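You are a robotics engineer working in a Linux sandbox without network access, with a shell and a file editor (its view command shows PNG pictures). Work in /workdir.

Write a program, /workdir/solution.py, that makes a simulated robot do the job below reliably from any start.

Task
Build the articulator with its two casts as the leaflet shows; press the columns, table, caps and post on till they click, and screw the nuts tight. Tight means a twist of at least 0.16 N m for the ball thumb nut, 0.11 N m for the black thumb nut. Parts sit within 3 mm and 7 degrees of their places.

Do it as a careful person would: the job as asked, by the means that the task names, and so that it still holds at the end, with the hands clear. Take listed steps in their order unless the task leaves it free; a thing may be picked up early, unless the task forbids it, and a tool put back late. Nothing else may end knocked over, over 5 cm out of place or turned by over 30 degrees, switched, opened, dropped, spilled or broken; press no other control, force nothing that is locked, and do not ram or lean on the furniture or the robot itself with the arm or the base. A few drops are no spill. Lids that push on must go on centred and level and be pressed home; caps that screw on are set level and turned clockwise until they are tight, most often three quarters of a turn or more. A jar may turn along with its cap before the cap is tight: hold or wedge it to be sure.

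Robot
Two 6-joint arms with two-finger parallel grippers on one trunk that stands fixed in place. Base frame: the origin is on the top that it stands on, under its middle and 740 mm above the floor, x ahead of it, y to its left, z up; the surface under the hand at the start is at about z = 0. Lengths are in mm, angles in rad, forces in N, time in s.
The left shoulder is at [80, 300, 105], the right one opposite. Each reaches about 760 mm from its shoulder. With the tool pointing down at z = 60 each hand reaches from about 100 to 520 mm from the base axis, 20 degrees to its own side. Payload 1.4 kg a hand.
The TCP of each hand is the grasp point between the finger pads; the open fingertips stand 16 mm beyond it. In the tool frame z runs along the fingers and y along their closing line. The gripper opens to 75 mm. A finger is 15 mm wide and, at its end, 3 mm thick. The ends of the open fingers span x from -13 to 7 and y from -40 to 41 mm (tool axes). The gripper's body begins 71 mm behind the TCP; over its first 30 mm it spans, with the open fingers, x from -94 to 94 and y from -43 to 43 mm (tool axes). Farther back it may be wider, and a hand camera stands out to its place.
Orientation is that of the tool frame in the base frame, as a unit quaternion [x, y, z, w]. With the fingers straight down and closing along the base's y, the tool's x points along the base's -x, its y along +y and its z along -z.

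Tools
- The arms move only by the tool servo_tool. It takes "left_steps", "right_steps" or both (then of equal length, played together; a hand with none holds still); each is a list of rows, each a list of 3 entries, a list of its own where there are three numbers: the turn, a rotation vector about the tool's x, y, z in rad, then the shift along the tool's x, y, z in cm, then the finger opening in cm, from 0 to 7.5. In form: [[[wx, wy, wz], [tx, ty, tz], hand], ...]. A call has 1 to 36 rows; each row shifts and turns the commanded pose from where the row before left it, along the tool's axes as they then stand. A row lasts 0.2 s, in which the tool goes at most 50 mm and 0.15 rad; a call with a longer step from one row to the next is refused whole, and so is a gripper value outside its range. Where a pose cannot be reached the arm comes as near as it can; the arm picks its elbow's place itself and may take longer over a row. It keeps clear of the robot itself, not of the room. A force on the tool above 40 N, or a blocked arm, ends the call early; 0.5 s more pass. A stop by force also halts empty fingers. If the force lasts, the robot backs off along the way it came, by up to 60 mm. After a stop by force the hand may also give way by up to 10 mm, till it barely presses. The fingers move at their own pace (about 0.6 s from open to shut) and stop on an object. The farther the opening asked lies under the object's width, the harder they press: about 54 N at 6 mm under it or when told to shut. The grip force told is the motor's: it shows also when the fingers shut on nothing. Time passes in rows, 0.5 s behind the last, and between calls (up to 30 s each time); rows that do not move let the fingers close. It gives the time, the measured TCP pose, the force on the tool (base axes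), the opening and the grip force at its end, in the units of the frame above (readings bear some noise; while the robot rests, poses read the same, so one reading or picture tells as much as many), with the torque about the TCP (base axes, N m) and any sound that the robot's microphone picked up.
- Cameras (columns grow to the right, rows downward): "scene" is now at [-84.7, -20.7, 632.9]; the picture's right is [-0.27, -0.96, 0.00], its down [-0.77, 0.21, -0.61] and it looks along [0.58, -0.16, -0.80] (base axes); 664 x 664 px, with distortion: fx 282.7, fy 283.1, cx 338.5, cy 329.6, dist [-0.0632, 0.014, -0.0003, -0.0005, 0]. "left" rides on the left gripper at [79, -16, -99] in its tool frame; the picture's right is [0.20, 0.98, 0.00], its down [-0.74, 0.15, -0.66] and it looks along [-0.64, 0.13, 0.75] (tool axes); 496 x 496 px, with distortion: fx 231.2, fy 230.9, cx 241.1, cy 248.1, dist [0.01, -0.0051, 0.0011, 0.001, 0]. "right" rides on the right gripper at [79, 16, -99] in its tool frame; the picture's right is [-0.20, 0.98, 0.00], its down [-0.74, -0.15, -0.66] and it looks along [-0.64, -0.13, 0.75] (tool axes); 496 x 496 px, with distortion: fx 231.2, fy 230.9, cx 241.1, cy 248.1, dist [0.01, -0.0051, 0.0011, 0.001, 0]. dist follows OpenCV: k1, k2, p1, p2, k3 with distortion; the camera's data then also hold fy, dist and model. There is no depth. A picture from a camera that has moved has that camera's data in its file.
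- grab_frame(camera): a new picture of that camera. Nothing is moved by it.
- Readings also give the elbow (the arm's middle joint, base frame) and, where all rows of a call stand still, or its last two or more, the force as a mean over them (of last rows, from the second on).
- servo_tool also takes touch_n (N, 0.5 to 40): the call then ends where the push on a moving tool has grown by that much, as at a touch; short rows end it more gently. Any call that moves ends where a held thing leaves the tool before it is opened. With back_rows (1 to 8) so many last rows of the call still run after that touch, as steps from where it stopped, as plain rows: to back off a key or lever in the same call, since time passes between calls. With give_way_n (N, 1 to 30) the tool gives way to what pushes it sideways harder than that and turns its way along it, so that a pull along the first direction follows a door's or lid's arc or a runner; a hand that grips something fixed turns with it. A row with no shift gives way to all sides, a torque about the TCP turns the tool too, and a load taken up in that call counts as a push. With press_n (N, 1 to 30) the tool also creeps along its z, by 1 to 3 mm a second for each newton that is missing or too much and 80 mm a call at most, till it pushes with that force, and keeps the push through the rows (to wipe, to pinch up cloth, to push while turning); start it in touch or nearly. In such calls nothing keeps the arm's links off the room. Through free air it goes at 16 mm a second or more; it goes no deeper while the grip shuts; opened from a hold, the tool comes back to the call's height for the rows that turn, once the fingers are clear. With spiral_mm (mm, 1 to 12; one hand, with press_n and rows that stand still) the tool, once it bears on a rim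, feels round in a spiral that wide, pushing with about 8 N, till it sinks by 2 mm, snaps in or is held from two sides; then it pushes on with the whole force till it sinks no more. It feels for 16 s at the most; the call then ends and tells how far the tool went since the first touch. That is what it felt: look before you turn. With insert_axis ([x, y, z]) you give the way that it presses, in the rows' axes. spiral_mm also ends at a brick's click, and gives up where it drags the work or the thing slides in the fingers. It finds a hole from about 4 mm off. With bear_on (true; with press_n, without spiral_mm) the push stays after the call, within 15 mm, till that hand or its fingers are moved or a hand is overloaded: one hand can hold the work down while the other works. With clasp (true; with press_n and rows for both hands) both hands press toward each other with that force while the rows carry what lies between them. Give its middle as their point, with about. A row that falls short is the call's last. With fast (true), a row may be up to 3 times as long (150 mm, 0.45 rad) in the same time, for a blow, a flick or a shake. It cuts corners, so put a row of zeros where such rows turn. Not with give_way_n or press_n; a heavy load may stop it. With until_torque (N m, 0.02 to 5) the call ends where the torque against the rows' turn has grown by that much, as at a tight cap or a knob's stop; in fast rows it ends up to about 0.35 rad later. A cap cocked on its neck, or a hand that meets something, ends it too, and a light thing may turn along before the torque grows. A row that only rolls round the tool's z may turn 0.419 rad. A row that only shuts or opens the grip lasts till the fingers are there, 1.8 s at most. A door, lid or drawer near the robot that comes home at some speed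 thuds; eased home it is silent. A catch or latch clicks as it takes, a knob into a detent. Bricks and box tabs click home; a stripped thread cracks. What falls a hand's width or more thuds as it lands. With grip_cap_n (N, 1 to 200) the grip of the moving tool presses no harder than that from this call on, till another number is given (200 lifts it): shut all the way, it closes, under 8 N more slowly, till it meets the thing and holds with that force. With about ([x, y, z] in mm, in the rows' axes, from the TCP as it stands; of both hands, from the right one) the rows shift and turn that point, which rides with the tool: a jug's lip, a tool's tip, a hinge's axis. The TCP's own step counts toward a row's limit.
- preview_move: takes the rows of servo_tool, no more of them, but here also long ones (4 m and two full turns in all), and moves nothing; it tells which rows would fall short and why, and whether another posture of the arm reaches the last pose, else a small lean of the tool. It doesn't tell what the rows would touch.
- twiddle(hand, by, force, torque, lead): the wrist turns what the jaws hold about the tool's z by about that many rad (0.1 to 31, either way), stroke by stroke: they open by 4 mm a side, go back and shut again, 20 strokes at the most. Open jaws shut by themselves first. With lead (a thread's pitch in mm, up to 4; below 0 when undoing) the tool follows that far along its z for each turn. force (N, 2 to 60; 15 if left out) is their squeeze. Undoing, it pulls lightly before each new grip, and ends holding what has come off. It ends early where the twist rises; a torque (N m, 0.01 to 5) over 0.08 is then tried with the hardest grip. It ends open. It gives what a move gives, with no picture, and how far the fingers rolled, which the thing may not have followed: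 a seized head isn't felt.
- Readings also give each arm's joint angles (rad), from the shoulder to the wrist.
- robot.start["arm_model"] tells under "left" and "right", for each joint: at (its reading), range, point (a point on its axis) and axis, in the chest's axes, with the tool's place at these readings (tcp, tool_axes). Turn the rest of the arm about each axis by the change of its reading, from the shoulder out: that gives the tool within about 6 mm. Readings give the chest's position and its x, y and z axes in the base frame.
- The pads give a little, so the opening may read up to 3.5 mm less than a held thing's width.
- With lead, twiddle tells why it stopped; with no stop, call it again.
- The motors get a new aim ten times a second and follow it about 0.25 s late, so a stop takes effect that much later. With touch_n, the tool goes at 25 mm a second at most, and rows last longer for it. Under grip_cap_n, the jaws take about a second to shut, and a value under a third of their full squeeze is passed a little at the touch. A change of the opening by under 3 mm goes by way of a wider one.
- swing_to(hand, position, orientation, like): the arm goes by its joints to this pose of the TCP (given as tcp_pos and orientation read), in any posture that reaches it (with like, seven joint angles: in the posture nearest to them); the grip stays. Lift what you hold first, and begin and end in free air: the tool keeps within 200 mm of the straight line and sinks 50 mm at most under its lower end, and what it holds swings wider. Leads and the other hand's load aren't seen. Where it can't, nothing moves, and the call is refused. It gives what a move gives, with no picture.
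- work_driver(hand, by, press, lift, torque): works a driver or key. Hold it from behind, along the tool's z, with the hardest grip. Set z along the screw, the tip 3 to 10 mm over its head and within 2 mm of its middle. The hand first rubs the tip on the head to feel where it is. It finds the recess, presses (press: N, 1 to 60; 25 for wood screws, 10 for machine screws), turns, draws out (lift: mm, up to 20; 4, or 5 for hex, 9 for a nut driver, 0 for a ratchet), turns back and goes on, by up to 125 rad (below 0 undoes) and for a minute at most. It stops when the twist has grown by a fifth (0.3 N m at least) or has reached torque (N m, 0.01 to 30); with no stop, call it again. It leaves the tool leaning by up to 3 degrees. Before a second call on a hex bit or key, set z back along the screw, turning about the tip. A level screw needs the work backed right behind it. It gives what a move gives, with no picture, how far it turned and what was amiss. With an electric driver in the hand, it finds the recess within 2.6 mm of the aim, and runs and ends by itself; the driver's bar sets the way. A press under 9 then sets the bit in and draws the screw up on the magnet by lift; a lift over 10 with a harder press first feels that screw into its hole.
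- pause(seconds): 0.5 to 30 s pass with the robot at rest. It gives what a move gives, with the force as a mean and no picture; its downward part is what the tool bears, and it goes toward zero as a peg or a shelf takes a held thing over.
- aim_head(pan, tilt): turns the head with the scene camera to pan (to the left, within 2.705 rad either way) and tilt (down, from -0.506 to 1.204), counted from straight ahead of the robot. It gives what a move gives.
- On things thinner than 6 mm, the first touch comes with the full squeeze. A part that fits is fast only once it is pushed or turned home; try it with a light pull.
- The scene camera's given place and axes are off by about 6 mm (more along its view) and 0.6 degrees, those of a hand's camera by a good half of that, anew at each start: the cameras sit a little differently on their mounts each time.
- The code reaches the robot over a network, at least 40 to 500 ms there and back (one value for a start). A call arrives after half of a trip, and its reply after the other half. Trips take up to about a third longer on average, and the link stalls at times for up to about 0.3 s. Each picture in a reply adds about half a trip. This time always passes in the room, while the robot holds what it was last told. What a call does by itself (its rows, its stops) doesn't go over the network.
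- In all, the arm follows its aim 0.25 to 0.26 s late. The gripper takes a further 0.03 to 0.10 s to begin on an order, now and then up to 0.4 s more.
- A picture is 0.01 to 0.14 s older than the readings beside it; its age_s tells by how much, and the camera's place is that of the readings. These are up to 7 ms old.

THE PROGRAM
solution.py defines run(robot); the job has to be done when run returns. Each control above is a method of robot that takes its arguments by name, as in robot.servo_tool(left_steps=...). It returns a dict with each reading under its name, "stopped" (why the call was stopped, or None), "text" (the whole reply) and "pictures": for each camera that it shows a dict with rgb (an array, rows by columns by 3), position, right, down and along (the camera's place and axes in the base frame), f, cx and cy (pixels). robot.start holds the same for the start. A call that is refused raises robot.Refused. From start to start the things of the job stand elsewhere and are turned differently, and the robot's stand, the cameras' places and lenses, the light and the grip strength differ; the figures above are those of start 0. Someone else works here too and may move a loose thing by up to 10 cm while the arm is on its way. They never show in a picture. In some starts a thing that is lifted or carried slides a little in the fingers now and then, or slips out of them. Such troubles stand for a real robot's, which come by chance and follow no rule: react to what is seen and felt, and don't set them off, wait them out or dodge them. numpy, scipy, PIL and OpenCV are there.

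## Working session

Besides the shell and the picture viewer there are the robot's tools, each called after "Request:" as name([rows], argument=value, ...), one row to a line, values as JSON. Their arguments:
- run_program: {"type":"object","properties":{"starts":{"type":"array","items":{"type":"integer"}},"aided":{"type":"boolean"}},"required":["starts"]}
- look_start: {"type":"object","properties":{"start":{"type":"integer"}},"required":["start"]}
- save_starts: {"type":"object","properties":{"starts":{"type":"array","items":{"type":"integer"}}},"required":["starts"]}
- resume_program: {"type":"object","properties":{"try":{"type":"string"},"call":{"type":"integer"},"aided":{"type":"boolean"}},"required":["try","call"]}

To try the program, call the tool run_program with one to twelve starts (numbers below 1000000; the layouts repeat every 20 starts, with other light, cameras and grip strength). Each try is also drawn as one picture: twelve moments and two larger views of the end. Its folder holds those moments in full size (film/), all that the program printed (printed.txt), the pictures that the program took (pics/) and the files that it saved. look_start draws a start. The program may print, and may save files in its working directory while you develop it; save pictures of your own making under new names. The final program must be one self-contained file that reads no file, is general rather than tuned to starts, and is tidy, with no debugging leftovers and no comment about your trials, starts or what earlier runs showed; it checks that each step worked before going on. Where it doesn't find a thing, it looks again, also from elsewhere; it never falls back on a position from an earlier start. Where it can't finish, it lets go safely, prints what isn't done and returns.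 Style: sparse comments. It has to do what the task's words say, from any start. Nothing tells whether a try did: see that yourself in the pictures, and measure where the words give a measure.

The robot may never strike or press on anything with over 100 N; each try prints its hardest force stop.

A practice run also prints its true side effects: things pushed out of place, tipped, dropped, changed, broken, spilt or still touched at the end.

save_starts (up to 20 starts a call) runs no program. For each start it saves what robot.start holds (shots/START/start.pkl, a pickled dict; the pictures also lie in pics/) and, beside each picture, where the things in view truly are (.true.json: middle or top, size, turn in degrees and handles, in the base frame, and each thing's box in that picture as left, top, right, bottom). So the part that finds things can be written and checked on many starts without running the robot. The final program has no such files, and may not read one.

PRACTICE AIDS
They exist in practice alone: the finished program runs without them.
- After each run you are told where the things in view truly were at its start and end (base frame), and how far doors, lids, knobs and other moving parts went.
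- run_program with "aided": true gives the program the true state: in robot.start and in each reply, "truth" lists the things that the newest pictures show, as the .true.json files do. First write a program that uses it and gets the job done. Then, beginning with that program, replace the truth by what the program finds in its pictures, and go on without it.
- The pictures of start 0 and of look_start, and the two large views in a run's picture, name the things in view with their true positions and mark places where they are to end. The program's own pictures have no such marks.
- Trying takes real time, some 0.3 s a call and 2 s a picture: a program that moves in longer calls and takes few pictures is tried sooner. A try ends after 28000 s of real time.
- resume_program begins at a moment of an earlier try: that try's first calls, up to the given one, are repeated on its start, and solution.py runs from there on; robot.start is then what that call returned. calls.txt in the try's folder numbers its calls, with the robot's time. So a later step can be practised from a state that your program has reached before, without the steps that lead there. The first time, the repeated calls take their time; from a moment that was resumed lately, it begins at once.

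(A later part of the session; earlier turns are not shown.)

```bash
cd /workdir && ls -la . src dev && wc -l src/*.py && cat src/a_geom.py src/b_arm.py
```

```text
.:
total 36
drwxr-xr-x  8 agent agent 4096 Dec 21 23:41 .
drwxr-xr-x 22 root  root  4096 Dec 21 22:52 ..
drwxr-xr-x  2 agent agent 4096 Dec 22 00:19 dev
drwxr-xr-x  2 agent agent 4096 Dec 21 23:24 pics
drwxr-xr-x  9 agent agent 4096 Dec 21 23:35 runs
drwxr-xr-x 22 agent agent 4096 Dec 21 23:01 shots
-rw-r--r--  1 agent agent 3771 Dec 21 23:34 solution.py
drwxr-xr-x  2 agent agent 4096 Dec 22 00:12 src
drwxr-xr-x  3 agent agent 4096 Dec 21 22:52 start0

dev:
total 17448
drwxr-xr-x 2 agent agent    4096 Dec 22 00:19 .
drwxr-xr-x 8 agent agent    4096 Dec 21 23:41 ..
-rw-r--r-- 1 agent agent   13562 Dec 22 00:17 C.pkl
-rw-r--r-- 1 agent agent   47634 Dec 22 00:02 C2.pkl
-rw-r--r-- 1 agent agent 2671922 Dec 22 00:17 V.pkl
-rw-r--r-- 1 agent agent     832 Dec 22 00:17 X.npy
-rw-r--r-- 1 agent agent    3854 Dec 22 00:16 ba.py
-rw-r--r-- 1 agent agent    5404 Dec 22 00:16 ba2.py
-rw-r--r-- 1 agent agent    2254 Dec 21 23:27 base0.py
-rw-r--r-- 1 agent agent 8862390 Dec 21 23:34 c12.pkl
-rw-r--r-- 1 agent agent    1178 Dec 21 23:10 cam.py
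-rw-r--r-- 1 agent agent 6129014 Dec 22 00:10 col.pkl
-rw-r--r-- 1 agent agent    3805 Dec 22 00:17 dims.json
-rw-r--r-- 1 agent agent    1592 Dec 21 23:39 fing.py
-rw-r--r-- 1 agent agent    3409 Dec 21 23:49 fing2.py
-rw-r--r-- 1 agent agent    3543 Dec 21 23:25 k0.py
-rw-r--r-- 1 agent agent    3689 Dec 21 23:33 k1.py
-rw-r--r-- 1 agent agent    2365 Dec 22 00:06 k2.py
-rw-r--r-- 1 agent agent    1932 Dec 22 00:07 k3.py
-rw-r--r-- 1 agent agent    2264 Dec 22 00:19 lib.py
-rw-r--r-- 1 agent agent    6558 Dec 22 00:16 models.py
-rw-r--r-- 1 agent agent     963 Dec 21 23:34 ortho.py
-rw-r--r-- 1 agent agent    2310 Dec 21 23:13 rect.py
-rw-r--r-- 1 agent agent     581 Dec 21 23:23 sheet.py
-rw-r--r-- 1 agent agent     529 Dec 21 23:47 t1.py
-rw-r--r-- 1 agent agent     589 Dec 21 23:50 t2.py
-rw-r--r-- 1 agent agent    1407 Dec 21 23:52 t3.py
-rw-r--r-- 1 agent agent    1264 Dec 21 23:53 t4.py
-rw-r--r-- 1 agent agent    1183 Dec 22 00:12 t5.py
-rw-r--r-- 1 agent agent     562 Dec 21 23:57 t6.py
-rw-r--r-- 1 agent agent     961 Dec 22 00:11 t7.py
-rw-r--r-- 1 agent agent     804 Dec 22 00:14 t8.py
-rw-r--r-- 1 agent agent    1195 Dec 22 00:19 t9.py
-rw-r--r-- 1 agent agent    1064 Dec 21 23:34 x0.npy
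-rw-r--r-- 1 agent agent     756 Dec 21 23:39 zoom.py

src:
total 68
drwxr-xr-x 2 agent agent  4096 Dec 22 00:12 .
drwxr-xr-x 8 agent agent  4096 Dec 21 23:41 ..
-rw-r--r-- 1 agent agent  9868 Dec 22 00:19 a_geom.py
-rw-r--r-- 1 agent agent  2606 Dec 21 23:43 b_arm.py
-rw-r--r-- 1 agent agent  5945 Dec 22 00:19 c_cam.py
-rw-r--r-- 1 agent agent  8586 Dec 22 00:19 d_parts.py
-rw-r--r-- 1 agent agent  7001 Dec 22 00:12 e_world.py
-rw-r--r-- 1 agent agent 15556 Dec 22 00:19 f_view.py
  251 src/a_geom.py
   55 src/b_arm.py
  105 src/c_cam.py
  156 src/d_parts.py
  143 src/e_world.py
  263 src/f_view.py
  973 total
"""Builds the dental articulator of the leaflet.

Every part has a small solid model. The models' edges are fitted to the pictures in one Kalman
filter that also learns how far the arms and cameras lie from their readings.
Lengths are in mm. A part's frame has z up from its foot and x toward the articulator's hinge.
"""
from collections import namedtuple
from functools import cached_property, lru_cache
from itertools import product

import cv2
import numpy as np
from scipy.spatial import ConvexHull
from scipy.spatial.transform import Rotation

HANDS = ('left', 'right')
UP = np.array([0., 0., 1.])


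# ---------------------------------------------------------------- rigid motions

def rot(vector):
    return cv2.Rodrigues(np.asarray(vector, float))[0]


def rotvec(matrix):
    return Rotation.from_matrix(matrix[:3, :3]).as_rotvec()


def pose(position=(0, 0, 0), matrix=None):
    T = np.eye(4)
    T[:3, 3] = position
    if matrix is not None:
        T[:3, :3] = matrix
    return T


def flat(x=0., y=0., z=0., yaw=0.):
    return pose((x, y, z), rot(UP * yaw))


def inv(T):
    return pose(-T[:3, :3].T @ T[:3, 3], T[:3, :3].T)


def carry(T, points):
    return np.asarray(points, float) @ T[:3, :3].T + T[:3, 3]


def nudge(T, step):
    """T shifted by step[:3] and turned about its own origin by step[3:], both in outer axes."""
    return pose(T[:3, 3] + step[:3], rot(step[3:]) @ T[:3, :3])


def between(A, B):
    """The step that nudges A to B."""
    return np.r_[B[:3, 3] - A[:3, 3], rotvec(B[:3, :3] @ A[:3, :3].T)]


def skew(v):
    return np.array([[0, -v[2], v[1]], [v[2], 0, -v[0]], [-v[1], v[0], 0]])


def lever(offset):
    """Maps a step of a body about one point to the same step about a point at this offset."""
    A = np.eye(6)
    A[:3, 3:] = -skew(offset)
    return A


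def turned(matrix):
    return np.kron(np.eye(2), matrix[:3, :3])


def unit(v):
    return v / np.maximum(np.linalg.norm(v, axis=-1, keepdims=True), 1e-9)


def norm(v):
    return float(np.linalg.norm(v))


def yaw_of(T):
    return np.arctan2(T[1, 0], T[0, 0])


def tilt_of(T):
    return np.arccos(np.clip(T[2, 2], -1, 1))


def wrap(angle):
    return (angle + np.pi) % (2 * np.pi) - np.pi


# ---------------------------------------------------------------- solid models

def circle(radius, x=0., y=0., n=32):
    a = np.arange(n) * 2 * np.pi / n
    return np.c_[x + radius * np.cos(a), y + radius * np.sin(a)]


def rounded(x0, x1, y0, y1, radius):
    corners = ((x1, y1, -1, -1), (x0, y1, 1, -1), (x0, y0, 1, 1), (x1, y0, -1, 1))
    return np.array([(x + radius * (i + np.cos(a)), y + radius * (j + np.sin(a)))
                     for k, (x, y, i, j) in enumerate(corners)
                     for a in (k + np.linspace(0, 1, 5)) * np.pi / 2])


def mirrored(half):
    """A counter-clockwise outline from its left half, listed from the rear to the front."""
    return np.array(list(half) + [(x, -y) for x, y in half[::-1] if y], float)


def box(x0, x1, y0, y1, z0, z1):
    return np.array(list(product((x0, x1), (y0, y1), (z0, z1))), float)


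def thinned(points, cell):
    return np.unique(np.floor(points / cell), axis=0, return_index=True)[1]


Solid = namedtuple('Solid', 'planes middle radius colour hull pad')


class Shape:
    """Convex solids, and sample points on every edge that a picture could show."""

    def __init__(self, spacing=2.):
        self.spacing, self.solids, self.rows = spacing, [], [np.empty((0, 13))]

    def hull(self, points, colour='black', pad=0.):
        """A convex solid; pad is the room that it wants around it."""
        hull = ConvexHull(points)
        middle = (hull.min_bound + hull.max_bound) / 2
        self.solids.append(Solid(np.unique(np.round(hull.equations, 5), axis=0), middle,
                                 np.linalg.norm(hull.points - middle, axis=1).max(), colour, hull, pad))
        return self

    def edges(self, a, b, n1, n2, sharp):
        """Edges from a to b between faces n1 and n2; blunt ones show only on the outline."""
        a, b, n1, n2 = np.broadcast_arrays(*map(np.atleast_2d, (a, b, n1, n2)))
        length = np.linalg.norm(b - a, axis=1)
        count = np.ceil(length / self.spacing).astype(int)
        i = np.repeat(np.arange(len(a)), count)
        share = (np.arange(len(i)) - (np.cumsum(count) - count)[i] + 0.5) / count[i]
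        self.rows.append(np.c_[a[i] + (b - a)[i] * share[:, None], ((b - a) / count[:, None])[i],
                               n1[i], n2[i], np.broadcast_to(sharp, len(a))[i]])
        return self

    def loft(self, levels, colour, rims=None):
        """A solid through outlines [(z, polygon)]; rims lists the outlines that show as edges."""
        V = np.array([np.c_[p, np.full(len(p), z)] for z, p in levels])
        ahead = np.roll(V, -1, axis=1)
        faces = unit(np.cross(ahead[:-1] - V[:-1] + ahead[1:] - V[1:], V[1:] - V[:-1]))
        ends = np.broadcast_to(UP, (1,) + V.shape[1:])
        stack = np.concatenate([-ends, faces, ends])
        for k in range(len(V)):
            if rims is None or k in rims:
                self.edges(V[k], ahead[k], stack[k], stack[k + 1], True)
            elif 0 < k < len(V) - 1 or k == len(V) - 1:
                self.edges(V[k], ahead[k], stack[k], stack[k + 1], False)
        for k, side in enumerate(faces):
            self.edges(V[k], V[k + 1], np.roll(side, 1, axis=0), side, False)
        return self.hull(V.reshape(-1, 3), colour)

    def prism(self, outline, z0, z1, colour, rims=None):
        return self.loft([(z0, outline), (z1, outline)], colour, rims)

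    def lathe(self, profile, colour, x=0., y=0., rims=None):
        n = 32 if max(r for r, _ in profile) > 5 else 16
        return self.loft([(z, circle(r, x, y, n)) for r, z in profile], colour, rims)

    def rod(self, radius, z0, z1, colour, x=0., y=0., rims=None):
        return self.lathe([(radius, z0), (radius, z1)], colour, x, y, rims)

    def peg(self, radius, z0, z1, x=0., y=0., colour='steel', nose=3.):
        return self.lathe([(radius, z0), (radius, z1 - nose), (radius * .5, z1)], colour, x, y, rims=())

    def mark(self, outline, z):
        a = np.c_[outline, np.full(len(outline), z)]
        return self.edges(a, np.roll(a, -1, axis=0), UP, UP, True)

    def hole(self, radius, z, x=0., y=0.):
        return self.mark(circle(radius, x, y, 16 if radius < 6 else 40), z)

    def done(self):
        rows = np.concatenate(self.rows)
        self.point, self.step, self.n1, self.n2 = (rows[:, i:i + 3] for i in (0, 3, 6, 9))
        self.sharp = rows[:, 12] > 0
        self.corners = np.concatenate([s.hull.points for s in self.solids])
        self.low, self.high = self.corners.min(0), self.corners.max(0)
        self.middle = (self.low + self.high) / 2
        self.radius = np.linalg.norm(self.corners - self.middle, axis=1).max()
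        return self

    @cached_property
    def skin(self):
        """Points all over the surface, their normals and their colours."""
        found, chance = [], np.random.default_rng(0)
        for k, solid in enumerate(self.solids):
            a, b, c = solid.hull.points[solid.hull.simplices].transpose(1, 0, 2)
            area = np.linalg.norm(np.cross(b - a, c - a), axis=1) / 2
            i = chance.choice(len(area), int(area.sum() / self.spacing ** 2) + 8, p=area / area.sum())
            u, v, w = chance.dirichlet(np.ones(3), len(i)).T[..., None]
            found.append(np.c_[u * a[i] + v * b[i] + w * c[i], solid.hull.equations[i, :3], np.full(len(i), k)])
        found = np.concatenate(found)
        for solid in self.solids:
            found = found[((found[:, :3] + .3 * found[:, 3:6]) @ solid.planes[:, :3].T + solid.planes[:, 3]).max(1) > 0]
        found = found[thinned(found[:, :3], 2 * self.spacing)]
        return found[:, :3], found[:, 3:6], np.array([s.colour for s in self.solids])[found[:, 6].astype(int)]

    @cached_property
    def cloud(self):
        points = np.r_[self.corners, self.point, self.skin[0]]
        return points[thinned(points, 2 * self.spacing)]

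    def showing(self, eye):
        """Indices of the samples that lie on an edge as seen from eye."""
        view = unit(eye - self.point)
        a, b = (self.n1 * view).sum(1), (self.n2 * view).sum(1)
        return np.flatnonzero((a * b < 0) | (self.sharp & (a > .1) & (b > .1)))

    def hides(self, eye, points, margin=-0.25):
        """Which of the points the shape hides from eye."""
        hidden = np.zeros(len(points), bool)
        ray = points - eye
        way = unit(ray)

        def near(index, middle, radius):
            along = way[index] @ (middle - eye)
            return index[(middle - eye) @ (middle - eye) - along ** 2 < (radius + max(margin, 0)) ** 2]

        close = near(np.arange(len(points)), self.middle, self.radius)
        for planes, middle, radius, *_ in self.solids if len(close) else ():
            i = near(close, middle, radius)
            if len(i):
                rate = ray[i] @ planes[:, :3].T
                t = (margin - planes[:, :3] @ eye - planes[:, 3]) / np.where(abs(rate) < 1e-9, 1e-9, rate)
                enter = np.where(rate < -1e-9, t, 0).max(1)
                hidden[i] |= (enter > 0) & (enter < np.where(rate >= -1e-9, t, 1).min(1, initial=1))
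        return hidden

    def distance(self, points, reach=25.):
        """A lower bound of the points' least distance from the padded shape."""
        least = reach
        points = points[((points > self.low - reach - 10) & (points < self.high + reach + 10)).all(1)]
        for solid in self.solids if len(points) else ():
            near = points[((points - solid.middle) ** 2).sum(1) < (solid.radius + solid.pad + max(least, 0)) ** 2]
            if len(near):
                least = min(least, (near @ solid.planes[:, :3].T + solid.planes[:, 3]).max(1).min() - solid.pad)
        return least

# ---------------------------------------------------------------- arm kinematics

class Chain:
    """The six turning joints of one arm."""
    JOINTS = [0, 1, 3, 4, 5, 6]

    def __init__(self, model, chest):
        self.at, self.range, self.point, axis = (np.array(model[k], float)[self.JOINTS]
                                                 for k in ('at', 'range', 'point', 'axis'))
        self.axis, self.point = unit(axis), self.point + chest
        u, _, v = np.linalg.svd(np.array(model['tool_axes'], float).T)
        self.tool = pose(np.array(model['tcp']) + chest, u @ v)

    def forward(self, q):
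        """The tool's pose, its Jacobian, and a point on each joint's axis."""
        R, p = np.eye(3), np.zeros(3)
        axes, points = np.empty((6, 3)), np.empty((6, 3))
        for i in range(6):
            axes[i], points[i] = R @ self.axis[i], R @ self.point[i] + p
            R = R @ rot(self.axis[i] * (q[i] - self.at[i]))
            p = points[i] - R @ self.point[i]
        T = pose(p, R) @ self.tool
        return T, np.r_[np.cross(axes, T[:3, 3] - points).T, axes.T], points

    def solve(self, T, q=None):
        """Joint angles for the pose, or None where the arm is too short."""
        if q is None:
            q = np.array([0, .3, 1.6, 1., np.pi / 2, 0])
            out = carry(T, (-43, 0, -167)) - self.point[0]
            q[0] = np.arctan2(out[1], out[0]) * self.axis[0, 2]
            now, J, _ = self.forward(q)
            x = T[:3, 0] - J[3:, 5] * (J[3:, 5] @ T[:3, 0])
            q[5] = np.arctan2(np.cross(now[:3, 0], x) @ J[3:, 5], now[:3, 0] @ x)
        for _ in range(16):
            now, J, _ = self.forward(q)
            error = between(now, T)
            if norm(error[:3]) < .02 and norm(error[3:]) < 1e-4:
                return q if q[2] > .3 else None
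            step = np.linalg.solve(J + 1e-6 * np.eye(6), error)
            q = q + step * min(1, .5 / abs(step).max())
        return None

    def room(self, q):
        """How far the joints are from their ends."""
        return -1. if q is None else min((q - self.range[:, 0]).min(), (self.range[:, 1] - q).min())

    def weight(self, q):
        """Roughly the torque of gravity on each joint, in N m."""
        T, J, points = self.forward(q)
        masses = ((1, (points[1] + points[2]) / 2, 1.4), (2, (points[2] + points[3]) / 2, 1.),
                  (3, points[4], .8), (5, carry(T, (-43, 0, -90)), .8))
        return np.array([sum(-.0098 * m * np.cross(c - points[i], UP) @ J[3:, i] for link, c, m in masses if link >= i)
                         for i in range(6)])
```

```bash
cd /workdir && cat src/c_cam.py src/d_parts.py
```

```text
# ---------------------------------------------------------------- pictures

# Redness and yellowness with their spreads, and the range of brightness, in the light that makes the board BOARD_COLOUR.
TINTS = {'black': (1, -1.5, 2.2, 3, 0, 62), 'blue': (-10, -40, 5, 11, 10, 110), 'board': (-3, -9, 2.2, 3, 35, 110),
         'brass': (6, 17, 4, 8, 18, 170), 'green': (-24, 8, 7, 4.5, 20, 170), 'orange': (20, 25, 6, 7, 35, 180),
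         'pink': (27, 7, 7, 4.5, 25, 160), 'red': (37, 18, 11, 6.5, 10, 140), 'sand': (4, 12, 2.5, 4, 55, 200),
         'sky': (-3, -6, 3, 5, 30, 180), 'steel': (0, -2.5, 3, 3.5, 45, 300), 'teal': (-25, -15, 8, 4.5, 25, 180),
         'white': (0, -1, 2.5, 3.5, 62, 300), 'wood': (7.5, 11, 2.2, 3.5, 40, 150), 'yellow': (6, 31, 4, 8, 50, 190)}
BOARD_COLOUR = np.array([62., 70., 88.])


class Picture:
    """One camera frame with its lens, and the edge measures that the fitting needs."""
    BINS = 8

    def __init__(self, data):
        self.rgb = np.asarray(data['rgb'])
        self.size = self.rgb.shape[0]
        self.focal = np.array([data['f'], data.get('fy', data['f'])])
        self.centre = np.array([data['cx'], data['cy']])
        self.dist = np.array(data.get('dist', np.zeros(5)), float)
        u, _, v = np.linalg.svd(np.array([data['right'], data['down'], data['along']], float).T)
        self.told = pose(data['position'], u @ v)
        self.image = cv2.GaussianBlur(self.rgb.astype(np.float32), (0, 0), 0.6)
        self.balance(np.array([128, 130, 134]) / np.median(self.image[::4, ::4].reshape(-1, 3), axis=0))

    def project(self, local):
        x, y = np.moveaxis(local[..., :2] / np.maximum(local[..., 2:], 1.), -1, 0)
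        k1, k2, p1, p2, _ = self.dist
        r2 = np.minimum(x * x + y * y, 4.)
        gain = 1 + r2 * (k1 + k2 * r2)
        return np.stack([x * gain + 2 * p1 * x * y + p2 * (r2 + 2 * x * x),
                         y * gain + p1 * (r2 + 2 * y * y) + 2 * p2 * x * y], -1) * self.focal + self.centre

    def inside(self, pixels, border=5):
        return ((pixels > border) & (pixels < self.size - 1 - border)).all(-1)

    def sample(self, pixels, how=cv2.INTER_LINEAR):
        grid = np.asarray(pixels, np.float32)
        grid = grid.reshape(len(grid), -1, 2)
        out = [cv2.remap(self.image, g, None, how, borderMode=cv2.BORDER_REPLICATE)
               for g in np.array_split(grid, len(grid) // 30000 + 1)]
        return np.concatenate(out).reshape(np.shape(pixels)[:-1] + (3,))

    def cells(self, pixels):
        u, v = np.moveaxis(np.clip(pixels + .5, 0, self.size - 1).astype(np.int32), -1, 0)
        return v * self.size + u

    def balance(self, gain):
        r, g, b = (self.image * gain.astype(np.float32)).reshape(-1, 3).T
        total = r + g + b
        self.hues, self.maps = (100 * (r - g) / (total + 30), 50 * (r + g - 2 * b) / (total + 30), total / 3), {}

    def tint(self, colour):
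        """How well every pixel fits a colour (0 to 1)."""
        if colour not in self.maps:
            (a, b, light), (a0, b0, da, db, dark, bright) = self.hues, TINTS[colour]
            off = ((a - a0) / da) ** 2 + ((b - b0) / db) ** 2 + (np.maximum(np.maximum(dark - light, light - bright), 0) / 8) ** 2
            self.maps[colour] = 1 / (1 + (off / 3) ** 2)
        return self.maps[colour]

    def tint_score(self, pixels, colours):
        cells = self.cells(pixels)
        return sum(self.tint(c)[cells[..., colours == c]].sum(-1) for c in set(colours)) / max(len(colours), 1)

    def edge_score(self, pixels, normals, weights, blur):
        bins = np.rint(np.arctan2(normals[..., 1], normals[..., 0]) / np.pi * self.BINS).astype(np.int32) % self.BINS
        return self.edge_map(blur).ravel()[bins * self.size ** 2 + self.cells(pixels)] @ (weights / weights.sum())

    def edge_map(self, blur):
        """For each edge direction, how much every pixel looks like such an edge (0 to 1)."""
        if blur not in self.maps:
            gx, gy = (cv2.Sobel(self.image, cv2.CV_32F, *d, scale=1 / 8) for d in ((1, 0), (0, 1)))
            xx, xy, yy = (gx * gx).sum(2), (gx * gy).sum(2), (gy * gy).sum(2)
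            size = np.sqrt(xx + yy)
            around = cv2.dilate(size, np.ones((3, 3)))
            strength = size / (around + 4) * (size / (around + 1e-3)) ** 2
            angle = np.arctan2(2 * xy, xx - yy)
            layers = [strength * np.maximum(np.cos(angle - k * 2 * np.pi / self.BINS), 0) ** 2
                      for k in range(self.BINS)]
            grow = np.ones((2 * int(blur // 2) + 1,) * 2)
            self.maps[blur] = np.array([cv2.GaussianBlur(cv2.dilate(m.astype(np.float32), grow), (0, 0), .7 * blur)
                                        for m in layers])
        return self.maps[blur]

    def find_edges(self, pixels, normals, reach):
        """Offset along each normal to the likeliest edge, its strength and its step in brightness."""
        offsets = np.arange(-reach - 1, reach + 1.01, 0.5)
        along = normals[:, ::-1] * (1, -1)
        line = pixels[:, None] + offsets[None, :, None] * normals[:, None]
        profile = sum(self.sample(line + s * along[:, None], cv2.INTER_CUBIC) for s in (-.7, .7)) / 2
        slope = profile[:, 2:] - profile[:, :-2]
        size = np.linalg.norm(slope, axis=2)
        mid, before, after = size[:, 1:-1], size[:, :-2], size[:, 2:]
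        offsets = offsets[2:-2]
        peak = np.where((mid >= before) & (mid > after), mid, 0)
        k = (np.sqrt(peak) * np.exp(-.5 * (offsets / (.6 * reach)) ** 2)).argmax(1)
        i = np.arange(len(k))
        bend = np.minimum(before[i, k] + after[i, k] - 2 * mid[i, k], -1e-6)
        offset = offsets[k] + np.clip(.25 * (before[i, k] - after[i, k]) / bend, -.25, .25)
        near, far = profile[i, np.maximum(k - 1, 0)], profile[i, np.minimum(k + 5, profile.shape[1] - 1)]
        contrast = (far - near).sum(1) / ((far + near).sum(1) + 1)
        return offset, peak[i, k], contrast



# ---------------------------------------------------------------- the kit and the hands

PLATE = mirrored([(27.4, 22), (17.95, 31.9), (-7.95, 27.9), (-23.35, 14.95), (-27.35, 0)])
ARCH = mirrored([(21.8, 24.5), (-7.5, 13.7), (-12, 10.4), (-14.8, 6.2), (-16, 2)])
SIDES = (1, -1)


def ridge(shape, half_width, z0, z1, colour, rims):
    """Adds a band that follows the dental arch."""
    way = unit(np.diff(ARCH, axis=0))
    normal = np.c_[way[:, 1], -way[:, 0]]
    mitre = (normal[1:] + normal[:-1]) / (1 + (normal[1:] * normal[:-1]).sum(1))[:, None]
    out = np.r_[normal[:1], mitre, normal[-1:]] * half_width
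    line = {(side, z): np.c_[ARCH + side * out, np.full(len(ARCH), z)] for side in SIDES for z in (z0, z1)}
    for i in range(len(way)):
        shape.hull(np.concatenate([points[i:i + 2] for points in line.values()]), colour)
    for (side, z), points in line.items() if rims else ():
        shape.edges(points[:-1], points[1:], side * np.c_[normal, np.zeros(len(way))], UP * np.sign(z - (z0 + z1) / 2), True)
    return shape


def base_shape():
    shape = Shape().prism(rounded(-21.3, 21.3, -74.8, 74.8, 8.6), 0, 17.4, 'white')
    shape.prism(mirrored([(-21.3, 45.7), (-79.7, 35.9), (-135.1, 20)]), 0, 17.4, 'white')
    for side, colour in zip(SIDES, ('red', 'blue')):
        shape.rod(14.5, 17, 17.5, colour, 0, 55 * side, rims=()).hole(14.5, 17.5, 0, 55 * side)
        shape.peg(4, 17.4, 31, 0, 55 * side)
    return shape.peg(3.6, 17.4, 25, -42).peg(2.6, 17.4, 25, -76).peg(3, 17.4, 26, -118)


def column_shape(colour):
    return Shape().rod(9.35, 0, 66.7, colour).peg(3, 66.7, 86)


def bar_shape():
    shape = Shape().prism(rounded(-10.9, 10.9, -67.9, 67.9, 6), 0, 10, 'steel')
    for y in (-55, -28, 28, 55):
        shape.hole(3.6, 10, 0, y)
    return shape


def ball_nut_shape():
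    ball = [(5 * np.cos(a), 27.5 + 5 * np.sin(a)) for a in np.linspace(-1, 1.45, 9)]
    shape = Shape().rod(11.65, 0, 12.7, 'brass').lathe([(5.4, 12.7), (2.9, 16)], 'steel', rims=(0,))
    return shape.rod(2.8, 16, 23.3, 'steel', rims=()).lathe(ball, 'steel', rims=())


def green_shape():
    shape = Shape().prism(PLATE, 0, 8.7, 'green').hole(4.2, 8.7, 18).hole(3.2, 8.7, -16)
    return shape.peg(3.1, 8.7, 15.8, 8, 16, 'green').peg(3.1, 8.7, 15.8, 8, -16, 'green')


def lower_shape():
    shape = Shape().prism(PLATE, 0, 14.4, 'white').prism(PLATE, 14.4, 27.2, 'sand', rims=(1,))
    return ridge(shape, 4.5, 27.2, 40, 'sand', False)


def upper_shape():
    shape = Shape().prism(PLATE, 12.7, 25.1, 'sky').prism(PLATE, 25.1, 39.6, 'white', rims=(1,))
    shape.peg(3.1, 39.6, 47, 8, 16, 'white').peg(3.1, 39.6, 47, 8, -16, 'white')
    return ridge(shape, 4.5, 0, 12.7, 'sky', False)


def orange_shape():
    shape = Shape().prism(PLATE, 0, 8.7, 'orange').hole(3.5, 8.7, 8, 16).hole(3.5, 8.7, 8, -16)
    return shape.peg(3, 8.7, 16.7, 19).peg(2.5, 8.7, 27, -5.6, nose=1)


def frame_shape():
    shape = Shape().prism(mirrored([(13, 67.9), (-13, 67.9)]), 0, 10, 'steel')
    shape.prism(mirrored([(-13, 22), (-129.9, 11.9)]), 0, 10, 'steel')
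    shape.rows = [rows[(abs(rows[:, 0] + 13) > .01) | (abs(rows[:, 1]) > 21.99)] for rows in shape.rows]
    for side in SIDES:
        shape.prism(rounded(-12.5, 12.5, 55 * side - 12.5, 55 * side + 12.5, 1.5), 10, 16.5, 'black')
        shape.peg(3, 16.5, 24.5, 0, 55 * side).hole(3.1, 10, 0, 28 * side)
    return shape.peg(3, 10, 18).hole(4, 10, -41).hole(4, 10, -66).hole(4.6, 10, -118)


def lock_pin_shape():
    return Shape().rod(6.9, 41, 57, 'yellow').lathe([(1.2, 0), (2.4, 3), (2.4, 41)], 'steel', rims=())


def incisal_pin_shape():
    shape = Shape().lathe([(1.5, 0), (3.9, 6), (3.9, 104)], 'steel', rims=())
    return shape.rod(6.9, 104, 122, 'steel').peg(3, 122, 130)


def knob_shape(radius, height, colour, chamfer=.05):
    return Shape().lathe([(radius, 0), (radius, height - chamfer), (radius - chamfer, height)], colour, rims=(0, 2))


# A grip is its middle (x, y), the heights that the pads may cover, the closing direction (None: any) and the width.
Grip = namedtuple('Grip', 'x y low high way width')
# A part sits at seat on another, meets it depth mm earlier, and looks the same in so many turns (0: round).
Part = namedtuple('Part', 'shape on seat depth joint turns grips')


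def round_part(shape, on, seat, depth, joint, low, high, width):
    return Part(shape.done(), on, seat, depth, joint, 0, [Grip(0, 0, low, high, None, width)])


def plate_part(shape, on, seat, depth, low, high):
    return Part(shape.done(), on, seat, depth, 'rest', 1, [Grip(8, 0, low, high, np.pi / 2, 63.8), Grip(0, 0, low, high, 0, 55)])


PARTS = {
    'red column': round_part(column_shape('red'), 'base', (0, 55, 17.6), 13.5, 'click', 40, 66, 18.8),
    'blue column': round_part(column_shape('blue'), 'base', (0, -55, 17.6), 13.5, 'click', 40, 66, 18.8),
    'cross bar': Part(bar_shape().done(), 'base', (0, 0, 84.4), 19.3, 'rest', 2, [Grip(0, 0, 1.8, 10, 0, 22)]),
    'left ball nut': round_part(ball_nut_shape(), 'red column', (0, 0, 76.8), 9.2, 'screw', 2.5, 12.5, 23.3),
    'right ball nut': round_part(ball_nut_shape(), 'blue column', (0, 0, 76.8), 9.2, 'screw', 2.5, 12.5, 23.3),
    'green plate': plate_part(green_shape(), 'base', (-60, 0, 17.6), 7.5, 1.8, 8.7),
    'incisal table': round_part(knob_shape(15.9, 11.8, 'black', 1), 'base', (-118, 0, 17.6), 8.5, 'click', 2, 11, 32),
    'lower cast': plate_part(lower_shape(), 'green plate', (0, 0, 8.8), 7.2, 12, 27),
    'wax bite': Part(ridge(Shape(), 7.85, 0, 11, 'pink', True).done(), 'lower cast', (-1.5, 0, 36), 4, 'rest', 1,
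                     [Grip(8, 19.4 * side, 2, 11, 1.924 * side, 15.8) for side in SIDES]),
    'upper cast': plate_part(upper_shape(), 'lower cast', (0, 0, 43), 4, 22, 39),
    'orange plate': plate_part(orange_shape(), 'upper cast', (0, 0, 39.7), 7.4, 1.8, 8.7),
    'upper frame': Part(frame_shape().done(), 'base', (0, 0, 118), 18, 'rest', 1, [Grip(-36, 0, 2, 10, np.pi / 2, 41)]),
    'black nut': round_part(knob_shape(14.6, 13.7, 'black', .75), 'orange plate', (-5.8, 0, 18.7), 8.3, 'screw', 2.5, 13, 29.3),
    'post': round_part(knob_shape(7.47, 32.9, 'white'), 'upper frame', (0, 0, 10), 8, 'click', 14, 32, 15),
    'left teal cap': round_part(knob_shape(11.05, 11.9, 'teal', .65), 'upper frame', (0, 55, 16.5), 8, 'click', 2, 11, 22.3),
    'right teal cap': round_part(knob_shape(11.05, 11.9, 'teal', .65), 'upper frame', (0, -55, 16.5), 8, 'click', 2, 11, 22.3),
    'incisal pin': round_part(incisal_pin_shape(), 'upper frame', (-118, 0, -88.4), 98.4, 'pin', 105, 122, 13.8),
    'left lock pin': round_part(lock_pin_shape(), 'upper frame', (0, 28, -31), 41, 'pin', 44, 57, 13.8),
    'right lock pin': round_part(lock_pin_shape(), 'upper frame', (0, -28, -31), 41, 'pin', 44, 57, 13.8),
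    'red cap': round_part(knob_shape(8.87, 11.9, 'red'), 'incisal pin', (0, 0, 122), 8, 'click', 2, 11, 17.8),
}
BOARD = Shape(5).prism(rounded(-149.6, 149.6, -349.6, 349.6, 12), -8, 0, 'board').done()
SHAPES = {'board': BOARD, 'base': base_shape().done(), 'rack': Shape().prism(rounded(-12, 12, -55, 55, 3.3), 0, 34, 'wood').done(),
          **{name: part.shape for name, part in PARTS.items()}}
TURNS = {'board': 2, 'base': 1, 'rack': 2, **{name: part.turns for name, part in PARTS.items()}}
PINS = [name for name, part in PARTS.items() if part.joint == 'pin']
RACK_HOLES = (-40, 0, 40)

FINGER = ((16.3, -4.7, 2.6), (2.9, -17, 4.9), (-11.6, -27, 7.4), (-49.4, -54, 23.3), (-60, -64, 26))


@lru_cache(None)
def hand_shape(hand, gap):
    """The gripper with its camera in the tool frame; the edges are the fingers' outlines."""
    shape, eye = Shape(), np.array([79., -16. if hand == 'left' else 16., -99.])
    for side in SIDES:
        slices = [box(back, 6.2, side * gap / 2, side * (gap / 2 + thick), z, z) for z, back, thick in FINGER]
        for near, far, pad in zip(slices, slices[1:], (0, 1.5, 2.5, 4)):
            shape.hull(np.r_[near, far], pad=pad)
        outline = np.array([(-26, 0, -10.1), (-17, 0, 2.9), (-4.7, 0, 16.3), (5, 0, 16.3), (6, 2.6, 16.3),
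                            (6.35, 7.4, -11.65), (6.2, 23.3, -49.4)]) * (1, side, 1) + (0, side * gap / 2, 0)
        i = np.array([0, 1, 3, 4, 5])
        shape.edges(outline[i], outline[i + 1], unit(eye), unit(eye), True)
    shape.hull(box(-88, 7, -gap / 2 - 26, gap / 2 + 26, -72, -59), pad=4).hull(box(-94, 8, -43, 43, -101, -59), pad=4)
    shape.hull(box(-80, -6, -37, 37, -215, -101), pad=8)
    shape.hull(np.r_[box(-17, 17, -18, 18, -22, 14) + eye, box(-6, -6, -12, 12, -150, -110)], pad=8)
    return shape.done()
```

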